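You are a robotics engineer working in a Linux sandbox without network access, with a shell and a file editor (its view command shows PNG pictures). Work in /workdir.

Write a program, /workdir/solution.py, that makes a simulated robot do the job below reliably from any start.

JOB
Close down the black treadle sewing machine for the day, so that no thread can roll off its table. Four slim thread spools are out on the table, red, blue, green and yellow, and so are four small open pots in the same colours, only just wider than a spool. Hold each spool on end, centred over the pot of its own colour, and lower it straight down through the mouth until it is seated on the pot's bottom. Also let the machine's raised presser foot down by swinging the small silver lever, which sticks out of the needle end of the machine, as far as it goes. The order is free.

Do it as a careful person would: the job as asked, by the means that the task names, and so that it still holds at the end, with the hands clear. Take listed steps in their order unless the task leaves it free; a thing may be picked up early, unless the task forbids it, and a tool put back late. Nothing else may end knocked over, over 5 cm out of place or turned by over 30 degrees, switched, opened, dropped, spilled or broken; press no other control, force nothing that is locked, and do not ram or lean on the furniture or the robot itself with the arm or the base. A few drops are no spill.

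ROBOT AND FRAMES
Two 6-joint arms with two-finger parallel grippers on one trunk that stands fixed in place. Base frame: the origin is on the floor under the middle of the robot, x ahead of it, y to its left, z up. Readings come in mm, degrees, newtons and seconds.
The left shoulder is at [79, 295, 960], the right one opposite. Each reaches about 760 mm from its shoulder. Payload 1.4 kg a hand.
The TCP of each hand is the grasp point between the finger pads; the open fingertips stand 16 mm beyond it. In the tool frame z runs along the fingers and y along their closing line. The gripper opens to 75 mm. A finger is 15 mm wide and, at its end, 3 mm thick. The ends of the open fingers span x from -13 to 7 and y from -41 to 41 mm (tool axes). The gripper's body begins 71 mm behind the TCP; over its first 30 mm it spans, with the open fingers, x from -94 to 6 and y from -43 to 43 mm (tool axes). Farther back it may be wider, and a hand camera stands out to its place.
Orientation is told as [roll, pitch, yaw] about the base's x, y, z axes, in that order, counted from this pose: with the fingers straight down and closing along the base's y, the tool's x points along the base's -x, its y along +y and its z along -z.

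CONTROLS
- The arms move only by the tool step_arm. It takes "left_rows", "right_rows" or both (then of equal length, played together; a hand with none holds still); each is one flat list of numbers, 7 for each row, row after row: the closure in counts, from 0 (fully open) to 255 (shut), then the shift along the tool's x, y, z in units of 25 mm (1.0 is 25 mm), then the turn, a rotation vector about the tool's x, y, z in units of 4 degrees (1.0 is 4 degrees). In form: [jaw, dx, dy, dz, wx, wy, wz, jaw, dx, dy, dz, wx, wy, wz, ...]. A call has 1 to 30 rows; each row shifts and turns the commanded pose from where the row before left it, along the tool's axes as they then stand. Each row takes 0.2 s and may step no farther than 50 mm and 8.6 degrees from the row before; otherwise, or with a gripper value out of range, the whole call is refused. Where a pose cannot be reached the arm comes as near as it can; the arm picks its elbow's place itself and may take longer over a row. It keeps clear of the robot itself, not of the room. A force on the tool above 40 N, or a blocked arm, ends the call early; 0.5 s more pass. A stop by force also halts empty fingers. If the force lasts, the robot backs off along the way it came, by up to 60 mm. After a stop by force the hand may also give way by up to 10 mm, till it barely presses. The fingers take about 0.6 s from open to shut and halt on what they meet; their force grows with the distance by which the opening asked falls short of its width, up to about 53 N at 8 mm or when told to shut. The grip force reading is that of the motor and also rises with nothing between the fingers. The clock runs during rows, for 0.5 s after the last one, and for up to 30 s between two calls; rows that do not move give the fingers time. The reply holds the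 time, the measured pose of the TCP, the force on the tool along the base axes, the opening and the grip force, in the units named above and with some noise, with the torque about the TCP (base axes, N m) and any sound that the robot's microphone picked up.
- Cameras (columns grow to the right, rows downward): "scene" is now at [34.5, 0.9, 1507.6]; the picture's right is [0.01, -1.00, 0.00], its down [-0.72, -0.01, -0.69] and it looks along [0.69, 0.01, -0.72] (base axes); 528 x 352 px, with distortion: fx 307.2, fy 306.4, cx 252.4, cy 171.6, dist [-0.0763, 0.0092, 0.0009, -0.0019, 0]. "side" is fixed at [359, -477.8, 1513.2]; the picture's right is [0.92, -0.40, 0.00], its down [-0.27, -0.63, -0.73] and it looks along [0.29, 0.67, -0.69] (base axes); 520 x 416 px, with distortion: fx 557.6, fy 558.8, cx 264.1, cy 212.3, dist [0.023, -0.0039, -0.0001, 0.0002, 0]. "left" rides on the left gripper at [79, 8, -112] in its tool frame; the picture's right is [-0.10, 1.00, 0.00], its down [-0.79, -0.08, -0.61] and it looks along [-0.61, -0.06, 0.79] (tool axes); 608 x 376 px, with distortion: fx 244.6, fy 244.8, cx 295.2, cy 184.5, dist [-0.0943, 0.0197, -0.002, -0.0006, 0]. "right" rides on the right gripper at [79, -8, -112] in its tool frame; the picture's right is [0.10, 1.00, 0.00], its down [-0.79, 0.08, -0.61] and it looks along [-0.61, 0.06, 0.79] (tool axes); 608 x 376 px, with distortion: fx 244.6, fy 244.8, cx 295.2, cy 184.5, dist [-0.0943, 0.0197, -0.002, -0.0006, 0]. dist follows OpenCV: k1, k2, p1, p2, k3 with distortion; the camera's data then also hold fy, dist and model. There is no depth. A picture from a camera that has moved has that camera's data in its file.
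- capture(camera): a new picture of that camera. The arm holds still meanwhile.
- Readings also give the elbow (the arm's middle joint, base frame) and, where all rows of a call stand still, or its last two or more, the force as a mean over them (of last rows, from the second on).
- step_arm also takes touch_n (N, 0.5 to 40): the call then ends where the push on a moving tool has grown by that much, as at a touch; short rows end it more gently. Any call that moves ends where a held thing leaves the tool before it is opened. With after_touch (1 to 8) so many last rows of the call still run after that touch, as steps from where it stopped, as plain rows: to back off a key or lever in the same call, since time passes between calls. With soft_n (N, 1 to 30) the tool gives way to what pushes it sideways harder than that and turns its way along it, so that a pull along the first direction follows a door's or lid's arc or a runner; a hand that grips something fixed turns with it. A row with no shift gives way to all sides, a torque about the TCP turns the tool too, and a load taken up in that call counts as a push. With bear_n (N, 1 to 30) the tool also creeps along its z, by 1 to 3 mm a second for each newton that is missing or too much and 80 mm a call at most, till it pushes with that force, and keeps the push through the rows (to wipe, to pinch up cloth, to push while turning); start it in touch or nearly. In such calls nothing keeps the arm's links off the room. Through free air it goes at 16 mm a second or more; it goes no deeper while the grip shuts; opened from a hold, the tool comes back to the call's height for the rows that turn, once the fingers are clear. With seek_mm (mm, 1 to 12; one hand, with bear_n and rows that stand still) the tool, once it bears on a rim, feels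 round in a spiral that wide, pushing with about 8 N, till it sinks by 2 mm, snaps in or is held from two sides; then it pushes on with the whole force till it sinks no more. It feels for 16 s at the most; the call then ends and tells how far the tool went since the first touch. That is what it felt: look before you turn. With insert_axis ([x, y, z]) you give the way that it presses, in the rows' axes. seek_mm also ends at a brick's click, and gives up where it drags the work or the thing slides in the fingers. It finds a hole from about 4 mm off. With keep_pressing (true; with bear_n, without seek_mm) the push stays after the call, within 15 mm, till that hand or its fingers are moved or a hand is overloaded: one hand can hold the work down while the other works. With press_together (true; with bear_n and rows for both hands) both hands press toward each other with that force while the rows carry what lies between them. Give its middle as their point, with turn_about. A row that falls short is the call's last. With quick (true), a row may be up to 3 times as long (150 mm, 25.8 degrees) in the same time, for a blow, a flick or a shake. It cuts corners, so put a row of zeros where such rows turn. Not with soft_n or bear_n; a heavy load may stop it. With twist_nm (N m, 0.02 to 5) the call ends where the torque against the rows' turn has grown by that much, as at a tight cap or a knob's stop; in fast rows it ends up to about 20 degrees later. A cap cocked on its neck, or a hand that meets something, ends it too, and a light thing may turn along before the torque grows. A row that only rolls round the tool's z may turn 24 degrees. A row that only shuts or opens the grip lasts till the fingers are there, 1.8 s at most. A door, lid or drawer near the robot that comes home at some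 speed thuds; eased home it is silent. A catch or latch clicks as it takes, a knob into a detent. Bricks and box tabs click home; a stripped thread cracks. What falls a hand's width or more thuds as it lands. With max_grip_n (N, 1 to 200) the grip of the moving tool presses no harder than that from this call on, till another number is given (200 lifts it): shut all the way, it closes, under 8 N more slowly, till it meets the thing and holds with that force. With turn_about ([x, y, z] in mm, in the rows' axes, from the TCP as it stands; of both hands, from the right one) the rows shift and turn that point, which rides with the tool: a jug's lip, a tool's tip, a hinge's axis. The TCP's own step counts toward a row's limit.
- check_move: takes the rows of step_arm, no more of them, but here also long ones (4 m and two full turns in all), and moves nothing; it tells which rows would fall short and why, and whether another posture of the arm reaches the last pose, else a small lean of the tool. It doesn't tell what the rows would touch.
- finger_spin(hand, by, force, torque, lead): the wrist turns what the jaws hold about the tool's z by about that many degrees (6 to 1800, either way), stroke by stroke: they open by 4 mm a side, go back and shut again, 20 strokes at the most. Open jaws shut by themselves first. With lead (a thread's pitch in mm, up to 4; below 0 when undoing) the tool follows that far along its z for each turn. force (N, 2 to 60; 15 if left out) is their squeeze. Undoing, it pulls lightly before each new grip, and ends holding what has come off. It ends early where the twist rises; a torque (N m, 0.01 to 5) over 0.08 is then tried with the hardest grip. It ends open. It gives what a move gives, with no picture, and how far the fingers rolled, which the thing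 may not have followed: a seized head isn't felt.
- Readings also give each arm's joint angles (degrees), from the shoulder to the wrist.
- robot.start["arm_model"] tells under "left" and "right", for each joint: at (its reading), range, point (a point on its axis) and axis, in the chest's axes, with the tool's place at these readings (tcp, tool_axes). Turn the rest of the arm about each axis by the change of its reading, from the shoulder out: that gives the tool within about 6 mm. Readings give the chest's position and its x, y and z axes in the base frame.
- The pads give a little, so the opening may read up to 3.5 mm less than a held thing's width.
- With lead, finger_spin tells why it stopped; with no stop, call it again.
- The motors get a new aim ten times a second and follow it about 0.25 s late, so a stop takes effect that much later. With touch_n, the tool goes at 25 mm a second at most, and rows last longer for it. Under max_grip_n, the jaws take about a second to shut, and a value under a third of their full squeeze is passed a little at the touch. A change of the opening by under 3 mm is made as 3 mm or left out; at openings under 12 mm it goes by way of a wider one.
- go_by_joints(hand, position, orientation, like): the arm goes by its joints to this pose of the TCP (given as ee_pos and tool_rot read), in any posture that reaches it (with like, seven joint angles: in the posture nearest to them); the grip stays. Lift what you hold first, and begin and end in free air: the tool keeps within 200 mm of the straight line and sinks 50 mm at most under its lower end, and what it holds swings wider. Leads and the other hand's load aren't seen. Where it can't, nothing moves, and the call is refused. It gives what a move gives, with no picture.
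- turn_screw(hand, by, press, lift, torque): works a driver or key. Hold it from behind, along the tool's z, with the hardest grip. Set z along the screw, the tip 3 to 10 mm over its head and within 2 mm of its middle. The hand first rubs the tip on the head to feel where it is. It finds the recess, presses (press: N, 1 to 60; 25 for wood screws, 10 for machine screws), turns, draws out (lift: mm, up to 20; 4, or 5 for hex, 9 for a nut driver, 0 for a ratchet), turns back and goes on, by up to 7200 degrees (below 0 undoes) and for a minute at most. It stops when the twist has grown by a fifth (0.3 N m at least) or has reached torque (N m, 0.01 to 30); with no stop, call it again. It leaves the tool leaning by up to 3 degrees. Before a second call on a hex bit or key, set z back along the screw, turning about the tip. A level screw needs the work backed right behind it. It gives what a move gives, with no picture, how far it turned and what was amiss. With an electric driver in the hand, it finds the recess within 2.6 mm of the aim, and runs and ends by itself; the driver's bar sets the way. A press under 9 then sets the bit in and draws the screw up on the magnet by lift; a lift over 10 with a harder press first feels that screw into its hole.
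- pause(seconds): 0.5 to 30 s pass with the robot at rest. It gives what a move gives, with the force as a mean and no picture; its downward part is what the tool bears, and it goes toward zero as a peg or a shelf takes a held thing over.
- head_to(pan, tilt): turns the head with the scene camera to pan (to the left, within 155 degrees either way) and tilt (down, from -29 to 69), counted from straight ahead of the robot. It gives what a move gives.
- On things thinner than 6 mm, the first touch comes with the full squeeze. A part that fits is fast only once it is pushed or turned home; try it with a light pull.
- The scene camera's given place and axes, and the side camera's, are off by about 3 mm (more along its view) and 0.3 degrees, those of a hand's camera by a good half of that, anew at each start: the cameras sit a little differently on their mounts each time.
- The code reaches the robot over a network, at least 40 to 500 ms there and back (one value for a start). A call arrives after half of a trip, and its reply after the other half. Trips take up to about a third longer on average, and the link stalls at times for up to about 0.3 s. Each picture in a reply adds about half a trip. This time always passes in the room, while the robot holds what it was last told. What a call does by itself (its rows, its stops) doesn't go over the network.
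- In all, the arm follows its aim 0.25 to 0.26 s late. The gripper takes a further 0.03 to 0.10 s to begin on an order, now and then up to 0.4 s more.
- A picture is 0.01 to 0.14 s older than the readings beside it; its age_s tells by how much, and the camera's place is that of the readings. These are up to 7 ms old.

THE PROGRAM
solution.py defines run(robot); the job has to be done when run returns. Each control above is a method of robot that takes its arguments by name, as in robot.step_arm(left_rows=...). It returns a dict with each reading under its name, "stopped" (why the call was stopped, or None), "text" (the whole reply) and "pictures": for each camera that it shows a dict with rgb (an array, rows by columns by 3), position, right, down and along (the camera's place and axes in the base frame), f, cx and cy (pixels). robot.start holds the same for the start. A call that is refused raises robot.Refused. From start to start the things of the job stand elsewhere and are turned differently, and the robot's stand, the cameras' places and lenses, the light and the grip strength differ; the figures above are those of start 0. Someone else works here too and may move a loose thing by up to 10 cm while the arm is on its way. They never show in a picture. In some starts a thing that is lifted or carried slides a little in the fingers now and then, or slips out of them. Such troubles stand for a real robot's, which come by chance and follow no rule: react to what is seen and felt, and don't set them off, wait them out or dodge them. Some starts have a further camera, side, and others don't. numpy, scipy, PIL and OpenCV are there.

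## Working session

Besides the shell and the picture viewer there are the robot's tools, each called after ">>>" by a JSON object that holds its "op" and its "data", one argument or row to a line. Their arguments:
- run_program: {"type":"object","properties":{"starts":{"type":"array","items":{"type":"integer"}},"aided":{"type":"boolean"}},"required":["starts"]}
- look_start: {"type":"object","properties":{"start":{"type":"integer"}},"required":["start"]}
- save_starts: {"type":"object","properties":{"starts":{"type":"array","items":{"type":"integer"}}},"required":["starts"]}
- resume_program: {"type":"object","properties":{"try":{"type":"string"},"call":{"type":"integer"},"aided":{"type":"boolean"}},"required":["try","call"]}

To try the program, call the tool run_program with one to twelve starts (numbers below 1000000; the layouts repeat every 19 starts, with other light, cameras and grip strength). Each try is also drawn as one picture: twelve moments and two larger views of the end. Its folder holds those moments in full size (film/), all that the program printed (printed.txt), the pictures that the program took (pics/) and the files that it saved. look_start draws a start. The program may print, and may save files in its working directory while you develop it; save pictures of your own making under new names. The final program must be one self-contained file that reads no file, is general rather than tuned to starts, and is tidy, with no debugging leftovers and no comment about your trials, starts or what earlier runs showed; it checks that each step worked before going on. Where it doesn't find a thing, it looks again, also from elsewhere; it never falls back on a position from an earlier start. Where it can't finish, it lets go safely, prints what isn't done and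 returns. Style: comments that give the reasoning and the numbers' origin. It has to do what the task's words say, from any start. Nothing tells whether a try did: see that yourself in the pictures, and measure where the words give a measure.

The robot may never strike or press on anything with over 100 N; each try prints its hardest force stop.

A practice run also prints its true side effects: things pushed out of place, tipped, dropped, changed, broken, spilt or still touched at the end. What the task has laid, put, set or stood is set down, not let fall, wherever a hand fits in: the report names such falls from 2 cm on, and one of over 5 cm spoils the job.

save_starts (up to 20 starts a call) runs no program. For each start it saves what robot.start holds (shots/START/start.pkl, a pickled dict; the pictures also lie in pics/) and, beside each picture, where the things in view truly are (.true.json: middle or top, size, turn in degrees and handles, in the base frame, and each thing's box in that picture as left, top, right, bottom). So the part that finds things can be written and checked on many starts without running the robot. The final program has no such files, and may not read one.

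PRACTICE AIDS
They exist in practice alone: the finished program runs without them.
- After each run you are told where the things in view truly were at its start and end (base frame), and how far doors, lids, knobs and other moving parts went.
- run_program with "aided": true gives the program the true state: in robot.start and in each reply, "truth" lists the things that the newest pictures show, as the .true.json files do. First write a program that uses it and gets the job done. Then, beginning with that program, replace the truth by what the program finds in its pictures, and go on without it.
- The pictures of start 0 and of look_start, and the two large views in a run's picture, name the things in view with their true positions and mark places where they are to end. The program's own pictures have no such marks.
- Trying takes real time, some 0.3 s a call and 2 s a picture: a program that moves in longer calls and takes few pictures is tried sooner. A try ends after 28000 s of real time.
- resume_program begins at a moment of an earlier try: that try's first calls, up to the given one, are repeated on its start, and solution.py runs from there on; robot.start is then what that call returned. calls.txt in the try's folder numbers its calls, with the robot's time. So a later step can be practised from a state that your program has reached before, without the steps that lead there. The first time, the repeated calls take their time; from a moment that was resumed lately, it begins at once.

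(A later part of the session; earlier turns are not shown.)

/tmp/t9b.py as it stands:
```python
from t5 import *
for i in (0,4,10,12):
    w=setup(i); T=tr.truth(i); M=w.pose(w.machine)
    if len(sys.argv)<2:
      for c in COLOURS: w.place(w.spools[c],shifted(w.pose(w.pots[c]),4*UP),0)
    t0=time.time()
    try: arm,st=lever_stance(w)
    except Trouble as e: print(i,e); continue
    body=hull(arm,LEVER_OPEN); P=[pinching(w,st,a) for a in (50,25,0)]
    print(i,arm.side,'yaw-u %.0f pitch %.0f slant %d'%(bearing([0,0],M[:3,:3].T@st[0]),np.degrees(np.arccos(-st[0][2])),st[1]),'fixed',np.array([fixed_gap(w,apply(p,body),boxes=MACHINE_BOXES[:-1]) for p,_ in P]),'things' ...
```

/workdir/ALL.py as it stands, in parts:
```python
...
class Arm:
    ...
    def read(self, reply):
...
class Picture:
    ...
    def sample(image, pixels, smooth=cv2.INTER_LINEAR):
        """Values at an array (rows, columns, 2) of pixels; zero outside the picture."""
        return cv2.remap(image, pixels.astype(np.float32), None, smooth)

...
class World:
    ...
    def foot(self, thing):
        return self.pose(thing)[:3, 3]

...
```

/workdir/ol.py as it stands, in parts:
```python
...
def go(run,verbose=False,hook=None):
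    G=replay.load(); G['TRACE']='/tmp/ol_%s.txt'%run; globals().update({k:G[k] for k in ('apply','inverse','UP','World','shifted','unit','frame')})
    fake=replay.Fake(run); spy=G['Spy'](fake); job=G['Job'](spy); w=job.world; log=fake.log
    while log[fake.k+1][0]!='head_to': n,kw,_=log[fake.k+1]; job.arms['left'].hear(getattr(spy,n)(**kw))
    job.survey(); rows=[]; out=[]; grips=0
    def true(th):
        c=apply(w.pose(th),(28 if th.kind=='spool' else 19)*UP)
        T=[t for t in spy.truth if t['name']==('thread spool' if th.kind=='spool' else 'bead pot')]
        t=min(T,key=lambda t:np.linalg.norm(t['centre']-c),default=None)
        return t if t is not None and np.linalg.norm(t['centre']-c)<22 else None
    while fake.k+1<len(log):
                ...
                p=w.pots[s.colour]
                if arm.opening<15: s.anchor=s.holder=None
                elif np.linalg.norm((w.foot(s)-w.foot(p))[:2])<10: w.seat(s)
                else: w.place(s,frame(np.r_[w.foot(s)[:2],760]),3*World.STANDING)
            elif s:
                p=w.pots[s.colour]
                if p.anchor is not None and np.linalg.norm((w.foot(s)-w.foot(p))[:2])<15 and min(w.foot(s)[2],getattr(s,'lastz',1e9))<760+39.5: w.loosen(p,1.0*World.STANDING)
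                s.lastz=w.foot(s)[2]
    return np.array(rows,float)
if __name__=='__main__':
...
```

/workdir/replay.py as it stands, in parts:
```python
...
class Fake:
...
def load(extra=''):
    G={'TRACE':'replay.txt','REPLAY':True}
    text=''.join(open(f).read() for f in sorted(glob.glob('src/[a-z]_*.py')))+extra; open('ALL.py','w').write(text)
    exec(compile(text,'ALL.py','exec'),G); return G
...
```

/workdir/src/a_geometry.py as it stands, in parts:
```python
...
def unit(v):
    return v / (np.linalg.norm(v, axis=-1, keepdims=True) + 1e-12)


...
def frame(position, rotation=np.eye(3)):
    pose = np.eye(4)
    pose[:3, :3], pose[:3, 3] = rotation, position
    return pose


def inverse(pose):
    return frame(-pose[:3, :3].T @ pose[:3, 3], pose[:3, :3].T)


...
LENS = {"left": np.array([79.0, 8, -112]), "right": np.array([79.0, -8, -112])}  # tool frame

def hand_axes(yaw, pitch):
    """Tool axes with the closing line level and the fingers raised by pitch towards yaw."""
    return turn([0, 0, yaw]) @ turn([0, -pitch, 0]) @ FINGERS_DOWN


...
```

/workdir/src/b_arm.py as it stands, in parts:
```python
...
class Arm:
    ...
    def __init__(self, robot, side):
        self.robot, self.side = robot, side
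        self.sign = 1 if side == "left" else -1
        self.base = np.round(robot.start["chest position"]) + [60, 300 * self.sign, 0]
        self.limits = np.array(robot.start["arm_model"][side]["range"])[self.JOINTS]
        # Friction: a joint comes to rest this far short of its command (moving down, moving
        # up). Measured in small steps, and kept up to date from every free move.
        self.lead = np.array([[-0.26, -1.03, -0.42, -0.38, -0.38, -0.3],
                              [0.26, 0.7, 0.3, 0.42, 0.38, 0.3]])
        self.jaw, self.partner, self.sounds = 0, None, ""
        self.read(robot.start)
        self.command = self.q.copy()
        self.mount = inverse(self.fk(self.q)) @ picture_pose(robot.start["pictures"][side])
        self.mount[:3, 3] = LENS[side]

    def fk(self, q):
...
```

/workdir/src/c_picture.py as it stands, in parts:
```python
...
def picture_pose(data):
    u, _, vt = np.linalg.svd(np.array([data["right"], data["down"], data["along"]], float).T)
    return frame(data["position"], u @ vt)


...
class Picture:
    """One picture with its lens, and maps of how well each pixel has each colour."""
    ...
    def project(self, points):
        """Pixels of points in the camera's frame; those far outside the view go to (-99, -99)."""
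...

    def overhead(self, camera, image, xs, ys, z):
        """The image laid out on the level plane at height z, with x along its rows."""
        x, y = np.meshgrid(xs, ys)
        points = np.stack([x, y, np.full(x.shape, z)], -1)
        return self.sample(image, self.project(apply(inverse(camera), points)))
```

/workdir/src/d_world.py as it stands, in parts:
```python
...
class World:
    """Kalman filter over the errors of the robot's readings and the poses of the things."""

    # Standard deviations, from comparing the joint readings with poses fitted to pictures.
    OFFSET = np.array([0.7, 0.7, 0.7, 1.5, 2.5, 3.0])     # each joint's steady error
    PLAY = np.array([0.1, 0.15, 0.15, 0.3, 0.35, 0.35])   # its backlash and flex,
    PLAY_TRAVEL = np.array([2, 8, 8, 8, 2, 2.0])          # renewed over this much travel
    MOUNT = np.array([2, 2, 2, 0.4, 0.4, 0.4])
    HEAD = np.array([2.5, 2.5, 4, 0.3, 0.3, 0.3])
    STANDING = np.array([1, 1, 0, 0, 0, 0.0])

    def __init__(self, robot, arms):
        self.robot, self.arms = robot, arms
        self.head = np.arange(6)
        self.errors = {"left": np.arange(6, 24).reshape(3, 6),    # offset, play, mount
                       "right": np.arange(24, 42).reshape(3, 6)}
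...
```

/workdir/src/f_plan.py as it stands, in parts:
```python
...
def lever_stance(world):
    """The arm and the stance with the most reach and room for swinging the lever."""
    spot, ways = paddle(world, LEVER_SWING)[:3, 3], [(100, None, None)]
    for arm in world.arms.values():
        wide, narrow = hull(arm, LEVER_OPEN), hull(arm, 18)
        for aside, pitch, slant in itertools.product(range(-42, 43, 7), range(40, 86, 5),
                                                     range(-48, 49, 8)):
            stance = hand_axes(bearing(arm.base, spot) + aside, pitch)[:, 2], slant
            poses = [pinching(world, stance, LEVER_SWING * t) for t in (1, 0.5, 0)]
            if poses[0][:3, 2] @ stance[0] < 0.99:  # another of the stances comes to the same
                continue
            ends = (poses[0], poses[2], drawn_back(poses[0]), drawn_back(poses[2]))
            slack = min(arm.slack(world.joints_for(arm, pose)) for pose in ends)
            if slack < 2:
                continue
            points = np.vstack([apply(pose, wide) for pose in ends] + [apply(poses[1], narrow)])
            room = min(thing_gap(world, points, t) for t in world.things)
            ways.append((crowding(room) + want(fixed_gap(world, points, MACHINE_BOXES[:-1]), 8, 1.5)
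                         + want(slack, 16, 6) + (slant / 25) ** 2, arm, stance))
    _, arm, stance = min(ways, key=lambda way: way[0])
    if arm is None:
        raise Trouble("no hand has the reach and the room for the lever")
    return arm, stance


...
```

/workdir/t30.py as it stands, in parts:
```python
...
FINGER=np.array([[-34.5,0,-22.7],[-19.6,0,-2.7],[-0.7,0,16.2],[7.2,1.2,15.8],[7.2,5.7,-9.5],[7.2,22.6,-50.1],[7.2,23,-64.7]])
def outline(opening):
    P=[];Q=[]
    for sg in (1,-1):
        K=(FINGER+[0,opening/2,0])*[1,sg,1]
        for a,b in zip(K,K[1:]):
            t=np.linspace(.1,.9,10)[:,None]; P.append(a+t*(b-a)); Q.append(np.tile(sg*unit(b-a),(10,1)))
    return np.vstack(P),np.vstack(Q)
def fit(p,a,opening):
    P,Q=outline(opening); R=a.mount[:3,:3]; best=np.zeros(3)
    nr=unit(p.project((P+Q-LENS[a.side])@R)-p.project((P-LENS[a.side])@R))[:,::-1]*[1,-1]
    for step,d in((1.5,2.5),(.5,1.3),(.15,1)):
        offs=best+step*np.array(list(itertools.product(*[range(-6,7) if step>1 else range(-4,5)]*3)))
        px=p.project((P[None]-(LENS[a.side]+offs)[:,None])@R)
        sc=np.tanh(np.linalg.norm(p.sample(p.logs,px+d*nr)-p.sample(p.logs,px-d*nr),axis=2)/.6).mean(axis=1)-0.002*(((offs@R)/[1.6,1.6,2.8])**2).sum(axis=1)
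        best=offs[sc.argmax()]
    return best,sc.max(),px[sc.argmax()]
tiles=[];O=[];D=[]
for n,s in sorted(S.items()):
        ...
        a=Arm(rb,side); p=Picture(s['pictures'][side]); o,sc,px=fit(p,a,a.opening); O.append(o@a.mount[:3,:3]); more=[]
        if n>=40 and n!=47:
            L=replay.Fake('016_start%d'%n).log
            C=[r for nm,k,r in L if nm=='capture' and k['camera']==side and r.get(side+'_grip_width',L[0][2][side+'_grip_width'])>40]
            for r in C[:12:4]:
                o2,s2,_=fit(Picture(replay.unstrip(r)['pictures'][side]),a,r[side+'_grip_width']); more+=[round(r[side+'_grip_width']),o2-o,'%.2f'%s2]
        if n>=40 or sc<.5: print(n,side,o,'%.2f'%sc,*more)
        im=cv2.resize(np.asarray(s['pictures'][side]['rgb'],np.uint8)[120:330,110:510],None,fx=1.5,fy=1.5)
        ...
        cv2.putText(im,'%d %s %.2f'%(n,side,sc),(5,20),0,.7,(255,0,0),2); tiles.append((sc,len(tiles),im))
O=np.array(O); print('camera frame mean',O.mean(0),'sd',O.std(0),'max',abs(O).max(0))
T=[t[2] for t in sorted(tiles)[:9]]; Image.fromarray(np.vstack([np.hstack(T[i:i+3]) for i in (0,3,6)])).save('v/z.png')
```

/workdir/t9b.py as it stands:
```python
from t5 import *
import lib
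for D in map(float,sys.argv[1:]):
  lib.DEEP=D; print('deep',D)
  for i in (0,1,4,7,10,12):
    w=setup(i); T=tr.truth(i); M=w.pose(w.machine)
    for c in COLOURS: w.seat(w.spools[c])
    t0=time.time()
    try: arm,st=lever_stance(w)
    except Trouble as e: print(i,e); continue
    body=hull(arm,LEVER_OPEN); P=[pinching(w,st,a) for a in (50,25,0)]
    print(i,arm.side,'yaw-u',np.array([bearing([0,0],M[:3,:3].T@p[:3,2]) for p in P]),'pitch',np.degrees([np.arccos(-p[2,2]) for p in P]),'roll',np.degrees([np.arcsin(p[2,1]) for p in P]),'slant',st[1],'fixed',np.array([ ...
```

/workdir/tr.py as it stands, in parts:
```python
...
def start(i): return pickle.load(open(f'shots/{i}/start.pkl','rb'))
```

View /workdir/v/z.png

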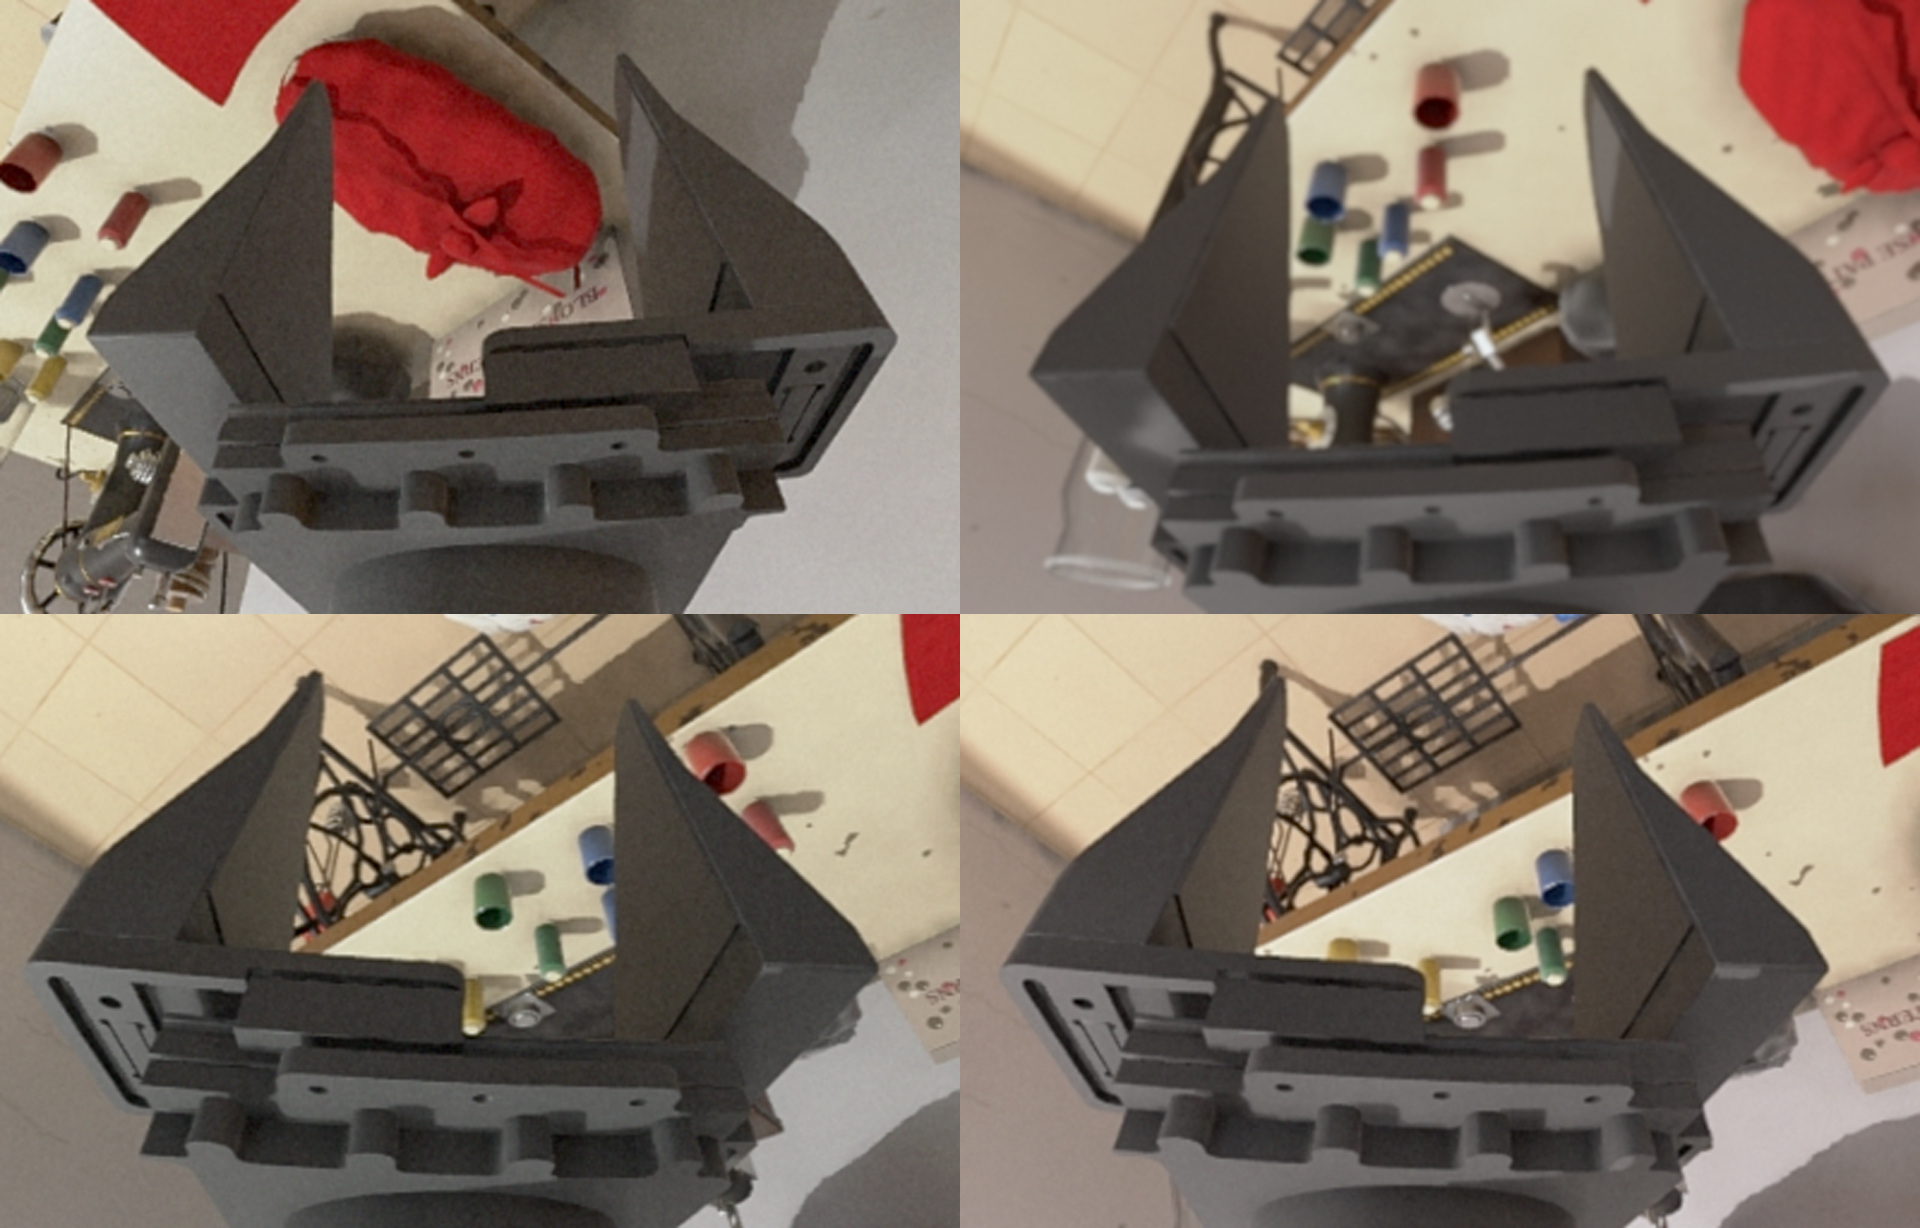

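```bash
cd /workdir; python3 - <<'E'
s=open('t30.py').read()
s=s.replace("""            C=[r for nm,k,r in L if nm=='capture' and k['camera']==side and r.get(side+'_grip_width',L[0][2][side+'_grip_width'])>40]
""","""            C=[]; wd=75
            for nm,k,r in L:
                if isinstance(r,dict): wd=r.get(side+'_grip_width',wd)
                if nm=='capture' and k['camera']==side and wd>40: C.append({**r,side+'_grip_width':wd})
""")
open('t30.py','w').write(s)
E
time OMP_NUM_THREADS=1 timeout 500 python3 -u t30.py
```

```text
40 left [-2.1  2.9 -0.1] 0.91 44 [-0.5 -0.2  1. ] 0.65 44 [-0.7 -0.4  1.1] 0.62 44 [-0.1 -0.1  0.2] 0.77
40 right [-2.2  1.5  2. ] 0.76 75 [-0.1  0.3  0.8] 0.69 75 [-0.1  0.3  0.7] 0.68 75 [-0.1  0.3  0.7] 0.68
41 left [-1.1  0.8 -0.2] 0.77 44 [-0.4  0.   0.7] 0.76 44 [-0.5 -0.2  1.3] 0.85 44 [-0.5 -0.2  0.7] 0.73
41 right [-3.4  1.   0.3] 0.78 75 [-0.4  0.   0.7] 0.69 75 [-0.5  0.   0.7] 0.67 75 [-0.5  0.   1.2] 0.67
42 left [-2.5 -0.5  2.5] 0.86 44 [ 0.  -0.2 -1.4] 0.65 44 [-0.6 -0.2  1.1] 0.60 44 [-0.4  0.   0. ] 0.75
42 right [ 0.8  0.8 -0.4] 0.78 75 [ 0.   0.5 -1.8] 0.66 75 [ 0.   0.5 -1.8] 0.63 75 [ 0.2  0.5 -3.5] 0.62
43 left [-0.2 -1.3 -0.1] 0.71 44 [-0.6  0.1  0.3] 0.65 44 [-0.6  0.2  0.2] 0.65 44 [-1.2 -0.1  1.8] 0.72
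43 right [-0.7  1.4  2.3] 0.79 75 [ 0.2  0.4 -0.9] 0.72 75 [ 0.5  0.3 -1.7] 0.73 75 [ 0.5  0.3 -2.2] 0.72
44 left [-0.3  0.  -3.8] 0.76 44 [-0.8  0.   1.7] 0.69 44 [-0.7  0.   1.4] 0.75 44 [-0.7  0.   1.1] 0.71
44 right [-2.1 -0.8  1.9] 0.78 75 [-0.1  0.2 -0.4] 0.73 75 [-0.1  0.2 -0.2] 0.71 75 [-0.4  0.2  0. ] 0.71
45 left [-0.1 -0.7  4. ] 0.83 44 [-0.3  0.2 -0.7] 0.66 44 [-0.7  0.   0.8] 0.65 44 [-1.  -0.2  0. ] 0.64
45 right [ 0.3 -1.5 -0.4] 0.74 75 [-0.3  0.4  1.1] 0.82 75 [-0.2  0.5  0.6] 0.84 75 [-0.2  0.4  0.3] 0.81
46 left [-1.  -1.4  3. ] 0.86 44 [-0.2  0.4 -1. ] 0.67 44 [-1.  -0.1  2.7] 0.73 44 [-0.5  0.2 -0.4] 0.67
46 right [-1.4  1.4  1. ] 0.79 75 [ 0.3  0.3 -1.3] 0.62 75 [ 0.2  0.3 -1.1] 0.62 75 [ 0.2  0.3 -1. ] 0.62
47 left [-2.6  0.5 -0.9] 0.74
47 right [-1.  1. -2.] 0.75
48 left [-1.4 -1.   1.4] 0.55 75 [0.  0.2 0.5] 0.84 75 [0.  0.2 0.5] 0.88 75 [0.  0.2 0.5] 0.78
48 right [-1.2 -0.2  1.6] 0.71 44 [-1.2  0.1  0.2] 0.58 44 [-0.8  0.1  0.6] 0.64 44 [-0.7  0.1  0.9] 0.71
49 left [-0.8 -2.   2. ] 0.85 44 [-0.8  0.   0.3] 0.71 44 [-0.8 -0.1  0.5] 0.67 44 [-0.3  0.  -1.1] 0.80
49 right [-1.7  1.4  0.3] 0.83 75 [-0.7 -0.1  1. ] 0.72 75 [-0.7 -0.1  0.7] 0.74 75 [-0.2  0.2  1. ] 0.72
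50 left [ 0.2  0.3 -3. ] 0.53 75 [0.1 0.  0.4] 0.71 75 [0.1 0.  0.7] 0.73 75 [ 0.3 -0.1  0.5] 0.68
50 right [ 0.8  0.3 -2.6] 0.68 44 [-1.   0.2  1.4] 0.59 44 [-0.8  0.5  1.1] 0.54 44 [-1.2  0.2  0.3] 0.55
51 left [-1.  0. -1.] 0.90 44 [-0.6 -0.3  1.8] 0.70 44 [-1.  -0.1  2.5] 0.60 44 [-1.1 -0.3  2.1] 0.72
51 right [ 1.1  0.  -1.4] 0.85 75 [-0.5  0.3  0.8] 0.77 75 [-0.3  0.3 -0.4] 0.75 75 [-0.3  0.5 -0.4] 0.75
camera frame mean [0.3 0.2 0.1] sd [1.1 1.2 2.1] max [3.  3.1 5.3]
real	0m8.125s
user	0m7.424s
sys	0m0.999s
```

View /workdir/v/z.png

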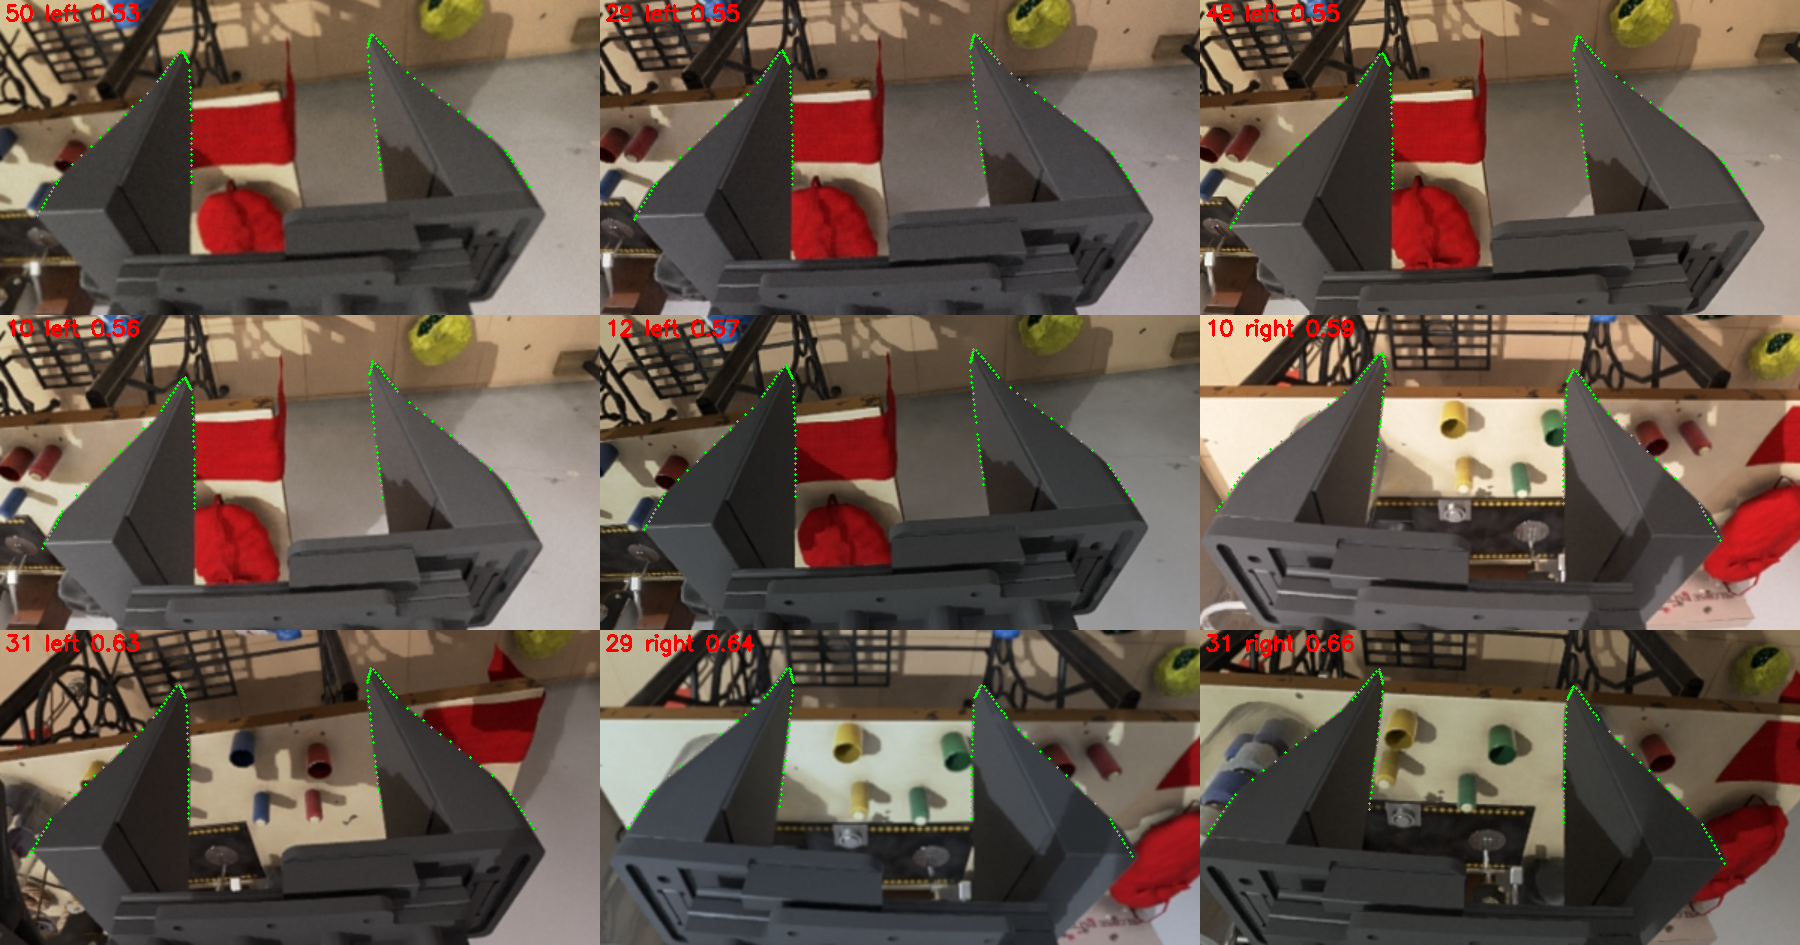

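```bash
cd /workdir; python3 - <<'E'
s=open('t30.py').read()
s=s.replace("def outline(opening):","RZ=float(sys.argv[1])\ndef outline(opening,sign):").replace("    return np.vstack(P),np.vstack(Q)","    P.append((np.linspace([7.2,-34,RZ],[7.2,0,RZ],20)+[0,opening/2,0])*[1,sign,1]); Q.append(np.tile([0,1.,0],(20,1)))\n    return np.vstack(P),np.vstack(Q)").replace("outline(opening);","outline(opening,a.sign);")
s=s.replace("if n>=40 and n!=47:","if n>=40 and n!=47 and len(sys.argv)>2:").replace("if n>=40 or sc<.5: print","D.append(sc)\n        if more: print").replace("'max',abs(O).max(0))","'max',abs(O).max(0),'score %.4f'%np.mean(D))")
open('t30.py','w').write(s)
E
for z in -61 -62 -63 -64 -65 -66; do echo $z; OMP_NUM_THREADS=1 python3 -u t30.py $z; done
```

```text
-61
camera frame mean [ 0.3 -0.6  1.3] sd [1.1 1.4 2.3] max [3.  4.5 7.2] score 0.6878
-62
camera frame mean [ 0.3 -0.6  1.5] sd [1.2 1.1 2. ] max [3.2 3.9 6.2] score 0.7131
-63
camera frame mean [ 0.3 -0.3  0.9] sd [1.1 1.1 2. ] max [3.  3.4 5.6] score 0.7371
-64
camera frame mean [0.3 0.1 0.3] sd [1.1 1.1 2.1] max [3.  2.9 5.1] score 0.7455
-65
camera frame mean [ 0.3  0.3 -0.3] sd [1.1 1.3 2.2] max [3.2 3.  5. ] score 0.7394
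-66
camera frame mean [ 0.3  0.4 -0.3] sd [1.2 1.3 2.2] max [3.2 3.4 5.8] score 0.7302
```

```bash
cd /workdir; OMP_NUM_THREADS=1 python3 -u t30.py -64.2 v
```

```text
40 left [-2.1  2.9 -0.2] 0.86 44 [-0.4 -0.2  0.6] 0.66 44 [-0.5 -0.4  0.5] 0.64 44 [-0.1 -0.1  0.1] 0.75
40 right [-2.2  1.5  2.4] 0.75 75 [0.  0.3 0. ] 0.69 75 [0.  0.3 0. ] 0.69 75 [0.  0.4 0. ] 0.69
41 left [-1.1  0.8 -0.1] 0.77 44 [-0.4  0.   0.5] 0.75 44 [-0.4  0.   0.5] 0.81 44 [-1.2 -0.2  3.7] 0.66
41 right [-3.5  1.   1.1] 0.76 75 [-0.4  0.   0.4] 0.67 75 [-0.4  0.   0.4] 0.67 75 [-0.4  0.   0.4] 0.66
42 left [-2.5 -0.5  4.2] 0.79 44 [-0.3 -0.2 -2.4] 0.66 44 [-0.5 -0.3 -2.2] 0.60 44 [-0.1  0.  -2.6] 0.70
42 right [ 0.8  0.8 -0.7] 0.77 75 [-0.2  0.5  0. ] 0.67 75 [-0.2  0.5 -0.2] 0.65 75 [-0.1  0.5 -0.2] 0.66
43 left [-0.2 -1.3 -0.3] 0.71 44 [-0.6  0.1  0.5] 0.67 44 [-0.6  0.2  0.4] 0.66 44 [-1.4 -0.1  3.8] 0.69
43 right [-0.5  1.2  1.8] 0.77 75 [ 0.1  0.6 -0.4] 0.72 75 [ 0.3  0.4 -0.4] 0.70 75 [ 0.2  0.4 -0.4] 0.71
44 left [-0.3  0.  -3.5] 0.75 44 [-1.1  0.   3.5] 0.64 44 [-0.5  0.   0.5] 0.75 44 [-0.5  0.   0.3] 0.72
44 right [-2.  -0.8  0.8] 0.77 75 [-0.3  0.2  0.3] 0.74 75 [-0.3  0.2  0.2] 0.71 75 [-0.4  0.3  0.2] 0.71
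45 left [-0.1 -0.7  3.3] 0.76 44 [-0.3  0.2  0.2] 0.68 44 [-0.3  0.   0.2] 0.64 44 [-1.  -0.2  0.7] 0.64
45 right [ 0.3 -1.4 -0.2] 0.75 75 [-0.2  0.2  0.1] 0.81 75 [-0.1  0.2  0. ] 0.83 75 [-0.2  0.2  0.1] 0.82
46 left [-1.1 -1.4  5. ] 0.78 44 [-0.2  0.4 -2.7] 0.65 44 [ 0.5  0.  -2.9] 0.71 44 [-0.2  0.1 -2.6] 0.65
46 right [-1.4  1.5  0.2] 0.78 75 [ 0.2  0.1 -0.2] 0.64 75 [ 0.2  0.1 -0.2] 0.64 75 [ 0.2  0.1 -0.2] 0.64
48 left [-1.4 -1.   1.5] 0.58 75 [0.2 0.2 0. ] 0.84 75 [0.  0.2 0.1] 0.87 75 [0.  0.2 0.2] 0.79
48 right [-1.2 -0.3  1.5] 0.72 44 [-1.3  0.2  0.9] 0.53 44 [-0.8  0.2  0.6] 0.64 44 [-0.6  0.2  0.6] 0.71
49 left [-0.7 -2.   0.5] 0.77 44 [-0.8  0.   0.6] 0.67 44 [-0.8 -0.3  0.6] 0.67 44 [-0.3  0.1  0.2] 0.75
49 right [-1.6  1.5  0.5] 0.82 75 [-0.7 -0.1  0.6] 0.73 75 [-0.7 -0.1  0.5] 0.71 75 [-0.7 -0.1  0.3] 0.71
50 left [ 0.3  0.1 -3.2] 0.54 75 [0.2 0.1 0.2] 0.70 75 [0.  0.1 0. ] 0.70 75 [ 0.2  0.  -0.1] 0.66
50 right [ 0.8  0.3 -2.8] 0.69 44 [-0.8  0.2  0.8] 0.59 44 [-0.5  0.5  0.6] 0.56 44 [-1.   0.2 -1.2] 0.58
51 left [-1.1  0.   1.8] 0.81 44 [-0.2 -0.1 -2.5] 0.68 44 [-1.1 -0.3  0.9] 0.59 44 [-0.7 -0.3 -2.1] 0.69
51 right [ 1.1  0.  -1.6] 0.83 75 [-0.3  0.3  0.1] 0.75 75 [-0.3  0.3 -0.2] 0.73 75 [-0.3  0.5 -0.2] 0.74
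camera frame mean [0.3 0.1 0.2] sd [1.2 1.2 2.1] max [3.2 2.8 4.9] score 0.7443
```

```bash
cd /workdir; python3 - <<'E'
s=open('t30.py').read()
s=s.replace("np.tile([0,1.,0],(20,1))","np.tile([0,1.,0],(20,1))")
s=s.replace("sc=np.tanh(np.linalg.norm(p.sample(p.logs,px+d*nr)-p.sample(p.logs,px-d*nr),axis=2)/.6).mean(axis=1)","dl=p.sample(p.logs,px+d*nr)-p.sample(p.logs,px-d*nr); sc=MEAS(dl).mean(axis=1)")
s=s.replace("def outline","MEAS=eval('lambda d:'+os.environ['M'])\ndef outline")
s=s.replace("if more: print(n,side,o,'%.2f'%sc,*more)","E.extend(m for m in more if isinstance(m,np.ndarray))").replace("tiles=[];","tiles=[];E=[];")
s+="E=np.array(E); print('repeat mean',E.mean(0),'sd',E.std(0),'max',abs(E).max(0))\n"
open('t30.py','w').write(s)
E
for M in "np.tanh(np.linalg.norm(d,axis=2)/.6)" "np.tanh(np.linalg.norm(d,axis=2)/1.5)" "np.tanh(d.max(axis=2).clip(0)/.4)" "np.tanh(d.max(axis=2).clip(0)/.8)" "np.tanh(d.max(axis=2).clip(0)/.8+2*np.ptp(d,axis=2))" ; do echo $M; M=$M OMP_NUM_THREADS=1 python3 -u t30.py -64.2 v; done
```

```text
np.tanh(np.linalg.norm(d,axis=2)/.6)
camera frame mean [0.3 0.1 0.2] sd [1.2 1.2 2.1] max [3.2 2.8 4.9] score 0.7443
repeat mean [-0.4  0.1  0. ] sd [0.4 0.2 1.2] max [1.4 0.6 3.8]
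np.tanh(np.linalg.norm(d,axis=2)/1.5)
camera frame mean [ 0.3  0.2 -0.2] sd [1.2 1.1 2. ] max [3.  2.9 4.2] score 0.4670
repeat mean [-0.4  0.1  0.3] sd [0.4 0.2 0.7] max [1.6 0.5 3.9]
np.tanh(d.max(axis=2).clip(0)/.4)
camera frame mean [ 0.3 -0.1  0.4] sd [1.2 1.3 2.2] max [3.2 2.9 5. ] score 0.6821
repeat mean [-0.5  0.   0.7] sd [1.3 1.2 1.5] max [6.8 8.3 4. ]
np.tanh(d.max(axis=2).clip(0)/.8)
camera frame mean [0.3 0.  0. ] sd [1.2 1.1 2.1] max [3.2 2.9 4.8] score 0.4875
repeat mean [-0.5  0.   0.5] sd [1.2 1.3 1.8] max [6.8 8.3 7.9]
np.tanh(d.max(axis=2).clip(0)/.8+2*np.ptp(d,axis=2))
camera frame mean [ 0.3  0.1 -0. ] sd [1.2 1.1 2. ] max [3.  2.9 4.8] score 0.6093
repeat mean [-0.4  0.1  0. ] sd [0.4 0.2 1.2] max [1.7 0.5 3.8]
```

```bash
cd /workdir; (OMP_NUM_THREADS=1 timeout 280 python3 ol.py 016_start4[0-6] | tail -1); python3 - <<'E'
p='src/c_picture.py'; s=open(p).read()
s=s.replace('''    def overhead(self''','''    def lens(self, arm, axes):
        """Where this hand's camera truly sits in the tool frame. It is up to 5 mm from its given
        place, which the outline of the open fingers tells to within a millimetre."""
        lines = [(FINGER_OUTLINE, 1), (FINGER_OUTLINE, -1), (RACK_EDGE, arm.sign)]
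        pieces = np.array([(np.linspace(a, b, 12)[1:-1] + [0, arm.opening / 2, 0]) * [1, sign, 1]
                           for line, sign in lines for a, b in zip(line, line[1:])])
        best = given = LENS[arm.side]
        along = np.gradient(self.project((pieces - given) @ axes), axis=1).reshape(-1, 2)
        for step, margin in ((1.5, 2.5), (0.5, 1.3), (0.15, 1)):
            guesses = best + step * np.array(list(itertools.product(range(-5, 6), repeat=3)))
            pixels = self.project((pieces.reshape(-1, 3) - guesses[:, None]) @ axes)
            one, other = (self.sample(self.logs, pixels + unit(along)[:, ::-1] * [way, -way])
                          for way in (margin, -margin))
            contrast = np.tanh(np.linalg.norm(one - other, axis=2) / 1.5).mean(axis=1)
            best = guesses[(contrast - 4e-4 * ((guesses - given) ** 2).sum(axis=1)).argmax()]
        return best

    def overhead(self''')
open(p,'w').write(s)
p='src/a_geometry.py'; s=open(p).read()
s=s.replace('''

def hand_axes''','''
# Edges that a hand's camera sees against the room, in the tool frame, with y counted from the pad.
FINGER_OUTLINE = np.array([[-34.5, 0, -22.7], [-19.6, 0, -2.7], [-0.7, 0, 16.2], [7.2, 1.2, 15.8],
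                           [7.2, 5.7, -9.5], [7.2, 22.6, -50.1], [7.2, 23, -64.7]])
RACK_EDGE = np.array([[7.2, -34, -64.2], [7.2, -17, -64.2], [7.2, 0, -64.2]])


def hand_axes''')
open(p,'w').write(s)
p='src/b_arm.py'; s=open(p).read()
s=s.replace('''        self.mount = inverse(self.fk(self.q)) @ picture_pose(robot.start["pictures"][side])
        self.mount[:3, 3] = LENS[side]
''','''        picture = Picture(robot.start["pictures"][side])
        axes = (inverse(self.fk(self.q)) @ picture.pose)[:3, :3]
        self.mount = frame(picture.lens(self, axes), axes)
''')
open(p,'w').write(s)
E
sed -i 's/MOUNT = np.array(\[2, 2, 2, 0.4, 0.4, 0.4\])/MOUNT = np.array([1, 1, 1, 0.4, 0.4, 0.4])/' src/d_world.py
python3 - <<'E'
import sys; sys.path.insert(0,'/workdir')
import os; os.chdir('/workdir')
import replay,numpy as np
G=replay.load(); np.set_printoptions(precision=1,suppress=True)
for s in range(40,52):
    f=replay.Fake('016_start%d'%s); print(s,*[G['Arm'](f,side).mount[:3,3]-G['LENS'][side] for side in('left','right')])
E
(OMP_NUM_THREADS=1 timeout 280 python3 ol.py 016_start4[0-6] | tail -1)
```

```text
40 [-2.   2.8 -0.2] [-2.2  1.7  2.5]
41 [-1.   0.8  0. ] [-3.3  1.2  1.2]
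42 [-2.3 -0.5  1.5] [ 0.8  1.  -0.7]
43 [ 0.  -1.2 -0.3] [0.  1.7 1.3]
44 [-0.2  0.2 -3.5] [-1.7 -0.7  0.7]
45 [ 0.  -0.7  3.3] [ 0.3 -1.3 -0.2]
46 [-0.8 -1.3  2.3] [-1.2  1.5  0.3]
47 [-2.5  0.7 -0.3] [-0.5  1.3 -2.5]
48 [-1.  -1.   1.2] [-1.2 -0.3  1.5]
49 [-0.8 -2.2  3.3] [-1.7  1.5  0.5]
50 [ 0.5  0.3 -3.3] [ 1.2  0.5 -3. ]
51 [-0.8  0.  -1.3] [ 1.7  0.3 -2.2]multiprocessing.pool.RemoteTraceback: 
"""
Traceback (most recent call last):
  File "/workdir/ol.py", line 30, in go
    job.arms['left'].hear(getattr(spy,n)(**kw)); w.follow_arms()
                          ~~~~~~~~~~~~~~^^^^^^
  File "ALL.py", line 1633, in call
    note(self.n, name[:4], side[0].upper(), len(kw.get(side + '_rows', [])) // 7, extra or '', 't%.0f' % r['time'], r[side + '_ee_pos'], 'F', r.get(side + '_mean force') or r[side + '_wrist_force'], 'w', r[side + '_grip_width'], r[side + '_finger_force'], (r['stopped'] or '')[:90], *snd, *(['lever', lv[0], 'est', JOB.lever] if lv else []))
                                                                                                                                                                                                                                                                                                                           ^^^
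NameError: name 'JOB' is not defined. Did you mean: 'self.JOB'?
"""

The above exception was the direct cause of the following exception:

Traceback (most recent call last):
  File "/workdir/ol.py", line 53, in <module>
    with Pool(2) as pool: res=pool.map(go,runs)
                              ~~~~~~~~^^^^^^^^^
NameError: name 'JOB' is not defined
multiprocessing.pool.RemoteTraceback: 
"""
Traceback (most recent call last):
  File "/workdir/ol.py", line 30, in go
    job.arms['left'].hear(getattr(spy,n)(**kw)); w.follow_arms()
                          ~~~~~~~~~~~~~~^^^^^^
  File "ALL.py", line 1656, in call
    note(self.n, name[:4], side[0].upper(), len(kw.get(side + '_rows', [])) // 7, extra or '', 't%.0f' % r['time'], r[side + '_ee_pos'], 'F', r.get(side + '_mean force') or r[side + '_wrist_force'], 'w', r[side + '_grip_width'], r[side + '_finger_force'], (r['stopped'] or '')[:90], *snd, *(['lever', lv[0], 'est', JOB.lever] if lv else []))
                                                                                                                                                                                                                                                                                                                           ^^^
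NameError: name 'JOB' is not defined. Did you mean: 'self.JOB'?
"""

The above exception was the direct cause of the following exception:

Traceback (most recent call last):
  File "/workdir/ol.py", line 53, in <module>
    with Pool(2) as pool: res=pool.map(go,runs)
                              ~~~~~~~~^^^^^^^^^
NameError: name 'JOB' is not defined
```

```bash
cd /workdir; python3 - <<'E'
s=open('ol.py').read()
s=s.replace("job=G['Job'](spy); w=job.world;","job=G['Job'](spy); G['JOB']=job; w=job.world;")
s=s.replace("    fake=replay.Fake(run);","    if os.environ.get('PATCH'): exec(os.environ['PATCH'],G)\n    fake=replay.Fake(run);")
s=s.replace("    return np.array(rows,float)","    lv=[t for t in spy.truth if 'lever' in t['name']]\n    if lv: print('DRIFT',run,(w.foot(w.machine)-lv[0]['pivot'])[:2].round(1),flush=True)\n    return np.array(rows,float)")
open('ol.py','w').write(s)
E
export OMP_NUM_THREADS=1
time PATCH="Picture.lens=lambda s,a,x:LENS[a.side]; World.MOUNT=np.array([2,2,2,.4,.4,.4])" timeout 280 python3 ol.py 016_start4[024568] | grep "DRIFT\|^mean"; timeout 280 python3 ol.py 016_start4[024568] | grep "DRIFT\|^mean"
```

```text
DRIFT 016_start40 [ 0.3 -6.9]
DRIFT 016_start42 [-1. -9.]
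DRIFT 016_start44 [-3.  -4.4]
DRIFT 016_start45 [ 12.3 -18.5]
DRIFT 016_start46 [ -4.1 -11.2]
DRIFT 016_start48 [-7.4 -4.1]
mean [-0.    0.02 -0.76 -0.15] sd [0.73 0.55 0.53 0.67] rms [0.73 0.55 0.92 0.69]
DRIFT 016_start40 [ 0.9 -6.5]
DRIFT 016_start42 [-1.4 -9.7]
DRIFT 016_start44 [-3.1 -3.8]
DRIFT 016_start45 [ 12.2 -19.7]
DRIFT 016_start46 [ -4.4 -11.9]
DRIFT 016_start48 [-7.1 -3.5]
mean [-0.07  0.02 -0.76 -0.17] sd [0.67 0.55 0.54 0.72] rms [0.67 0.55 0.94 0.74]
real	1m16.062s
user	2m26.279s
sys	0m0.777s
```

```bash
cd /workdir; sed -i 's/want(fixed_gap(world, points, MACHINE_BOXES\[:-1\]), 8, 1.5)/want(fixed_gap(world, points, MACHINE_BOXES[:-1]), 6, 2)/' src/f_plan.py; sed -i 's/for i in (0,1,4,7,10,12)/for i in range(19)/' t9b.py;  OMP_NUM_THREADS=1 python3 t9b.py 4
```

```text
deep 4.0
0 left yaw-u [45.7 49.9 56. ] pitch [66.2 63.8 56.3] roll [-24.4 -35.6 -40. ] slant -40 fixed [2.1 4.  1.4] things 19.0 slack [33.1 33.4 28.8] 1.2s
1 left yaw-u [43.6 47.4 53.7] pitch [62.4 61.3 54.8] roll [-24.4 -35.6 -40. ] slant -40 fixed [1.1 4.  1. ] things 31.0 slack [28.  28.7 23.8] 1.2s
2 left yaw-u [36.6 40.6 45.6] pitch [67.5 65.7 57.8] roll [-28.5 -42.3 -48. ] slant -48 fixed [1.5 5.  1.7] things 22.0 slack [33.7 34.8 31.3] 1.2s
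3 left yaw-u [27.8 25.1 24.2] pitch [55.7 54.9 50.6] roll [-28.5 -42.3 -48. ] slant -48 fixed [1.  5.2 0.9] things 36.0 slack [24.2 25.2 22.5] 1.2s
4 left yaw-u [55.5 60.6 68.5] pitch [66.9 65.3 59.6] roll [-19.9 -28.7 -32. ] slant -32 fixed [1.2 3.3 1.6] things 27.0 slack [17.1 16.   4.6] 1.1s
5 left yaw-u [36.6 40.6 45.6] pitch [67.5 65.7 57.8] roll [-28.5 -42.3 -48. ] slant -48 fixed [1.5 5.  1.7] things 28.0 slack [33.7 34.8 31.3] 1.2s
6 left yaw-u [36.6 40.6 45.6] pitch [67.5 65.7 57.8] roll [-28.5 -42.3 -48. ] slant -48 fixed [1.5 5.  1.7] things 26.0 slack [33.7 34.8 31.3] 1.2s
7 left yaw-u [55.6 59.1 64.9] pitch [67.1 63.1 55.8] roll [-19.9 -28.7 -32. ] slant -32 fixed [1.3 3.1 0.9] things 17.0 slack [32.1 31.3 25.5] 1.2s
8 left yaw-u [45.7 49.9 56. ] pitch [66.2 63.8 56.3] roll [-24.4 -35.6 -40. ] slant -40 fixed [2.1 4.  1.4] things 20.0 slack [33.1 33.4 28.8] 1.2s
9 left yaw-u [36.6 40.6 45.6] pitch [67.5 65.7 57.8] roll [-28.5 -42.3 -48. ] slant -48 fixed [1.5 5.  1.7] things 20.0 slack [33.7 34.8 31.3] 1.2s
10 left yaw-u [42.8 49.3 55.8] pitch [77.7 73.6 63.2] roll [-28.5 -42.3 -48. ] slant -48 fixed [-5.4  5.5  2.4] things 4.0 slack [ 6.2 11.6  4.8] 1.3s
11 left yaw-u [34.3 38.2 43.9] pitch [64.  63.8 57. ] roll [-28.5 -42.3 -48. ] slant -48 fixed [2.5 5.2 1.4] things 20.0 slack [29.4 31.  27.6] 1.2s
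12 left yaw-u [57.5 63.2 71.4] pitch [71.5 69.2 63. ] roll [-19.9 -28.7 -32. ] slant -32 fixed [2.1 3.7 2.2] things 13.0 slack [ 9.4 12.6  5.9] 1.3s
13 left yaw-u [34.3 38.2 43.9] pitch [64.  63.8 57. ] roll [-28.5 -42.3 -48. ] slant -48 fixed [2.5 5.2 1.4] things 21.0 slack [29.4 31.  27.6] 1.2s
14 left yaw-u [43.4 47.1 53.2] pitch [62.2 61.  54.5] roll [-24.4 -35.6 -40. ] slant -40 fixed [1.1 4.  0.9] things 20.0 slack [31.4 32.3 28.1] 1.2s
15 left yaw-u [36.3 40.  44.6] pitch [67.1 65.2 57.3] roll [-28.5 -42.3 -48. ] slant -48 fixed [1.6 5.1 1.5] things 26.0 slack [21.8 22.8 17.9] 1.1s
16 left yaw-u [56.6 61.4 68.6] pitch [69.5 66.4 59.7] roll [-19.9 -28.7 -32. ] slant -32 fixed [1.9 3.4 1.6] things 16.0 slack [32.8 32.2 26.6] 1.2s
17 left yaw-u [43.4 47.1 53.2] pitch [62.2 61.  54.5] roll [-24.4 -35.6 -40. ] slant -40 fixed [1.1 4.  0.9] things 21.0 slack [31.4 32.3 28.1] 1.2s
18 left yaw-u [34.3 38.2 43.9] pitch [64.  63.8 57. ] roll [-28.5 -42.3 -48. ] slant -48 fixed [2.5 5.2 1.4] things 20.0 slack [29.4 31.  27.6] 1.2s
```

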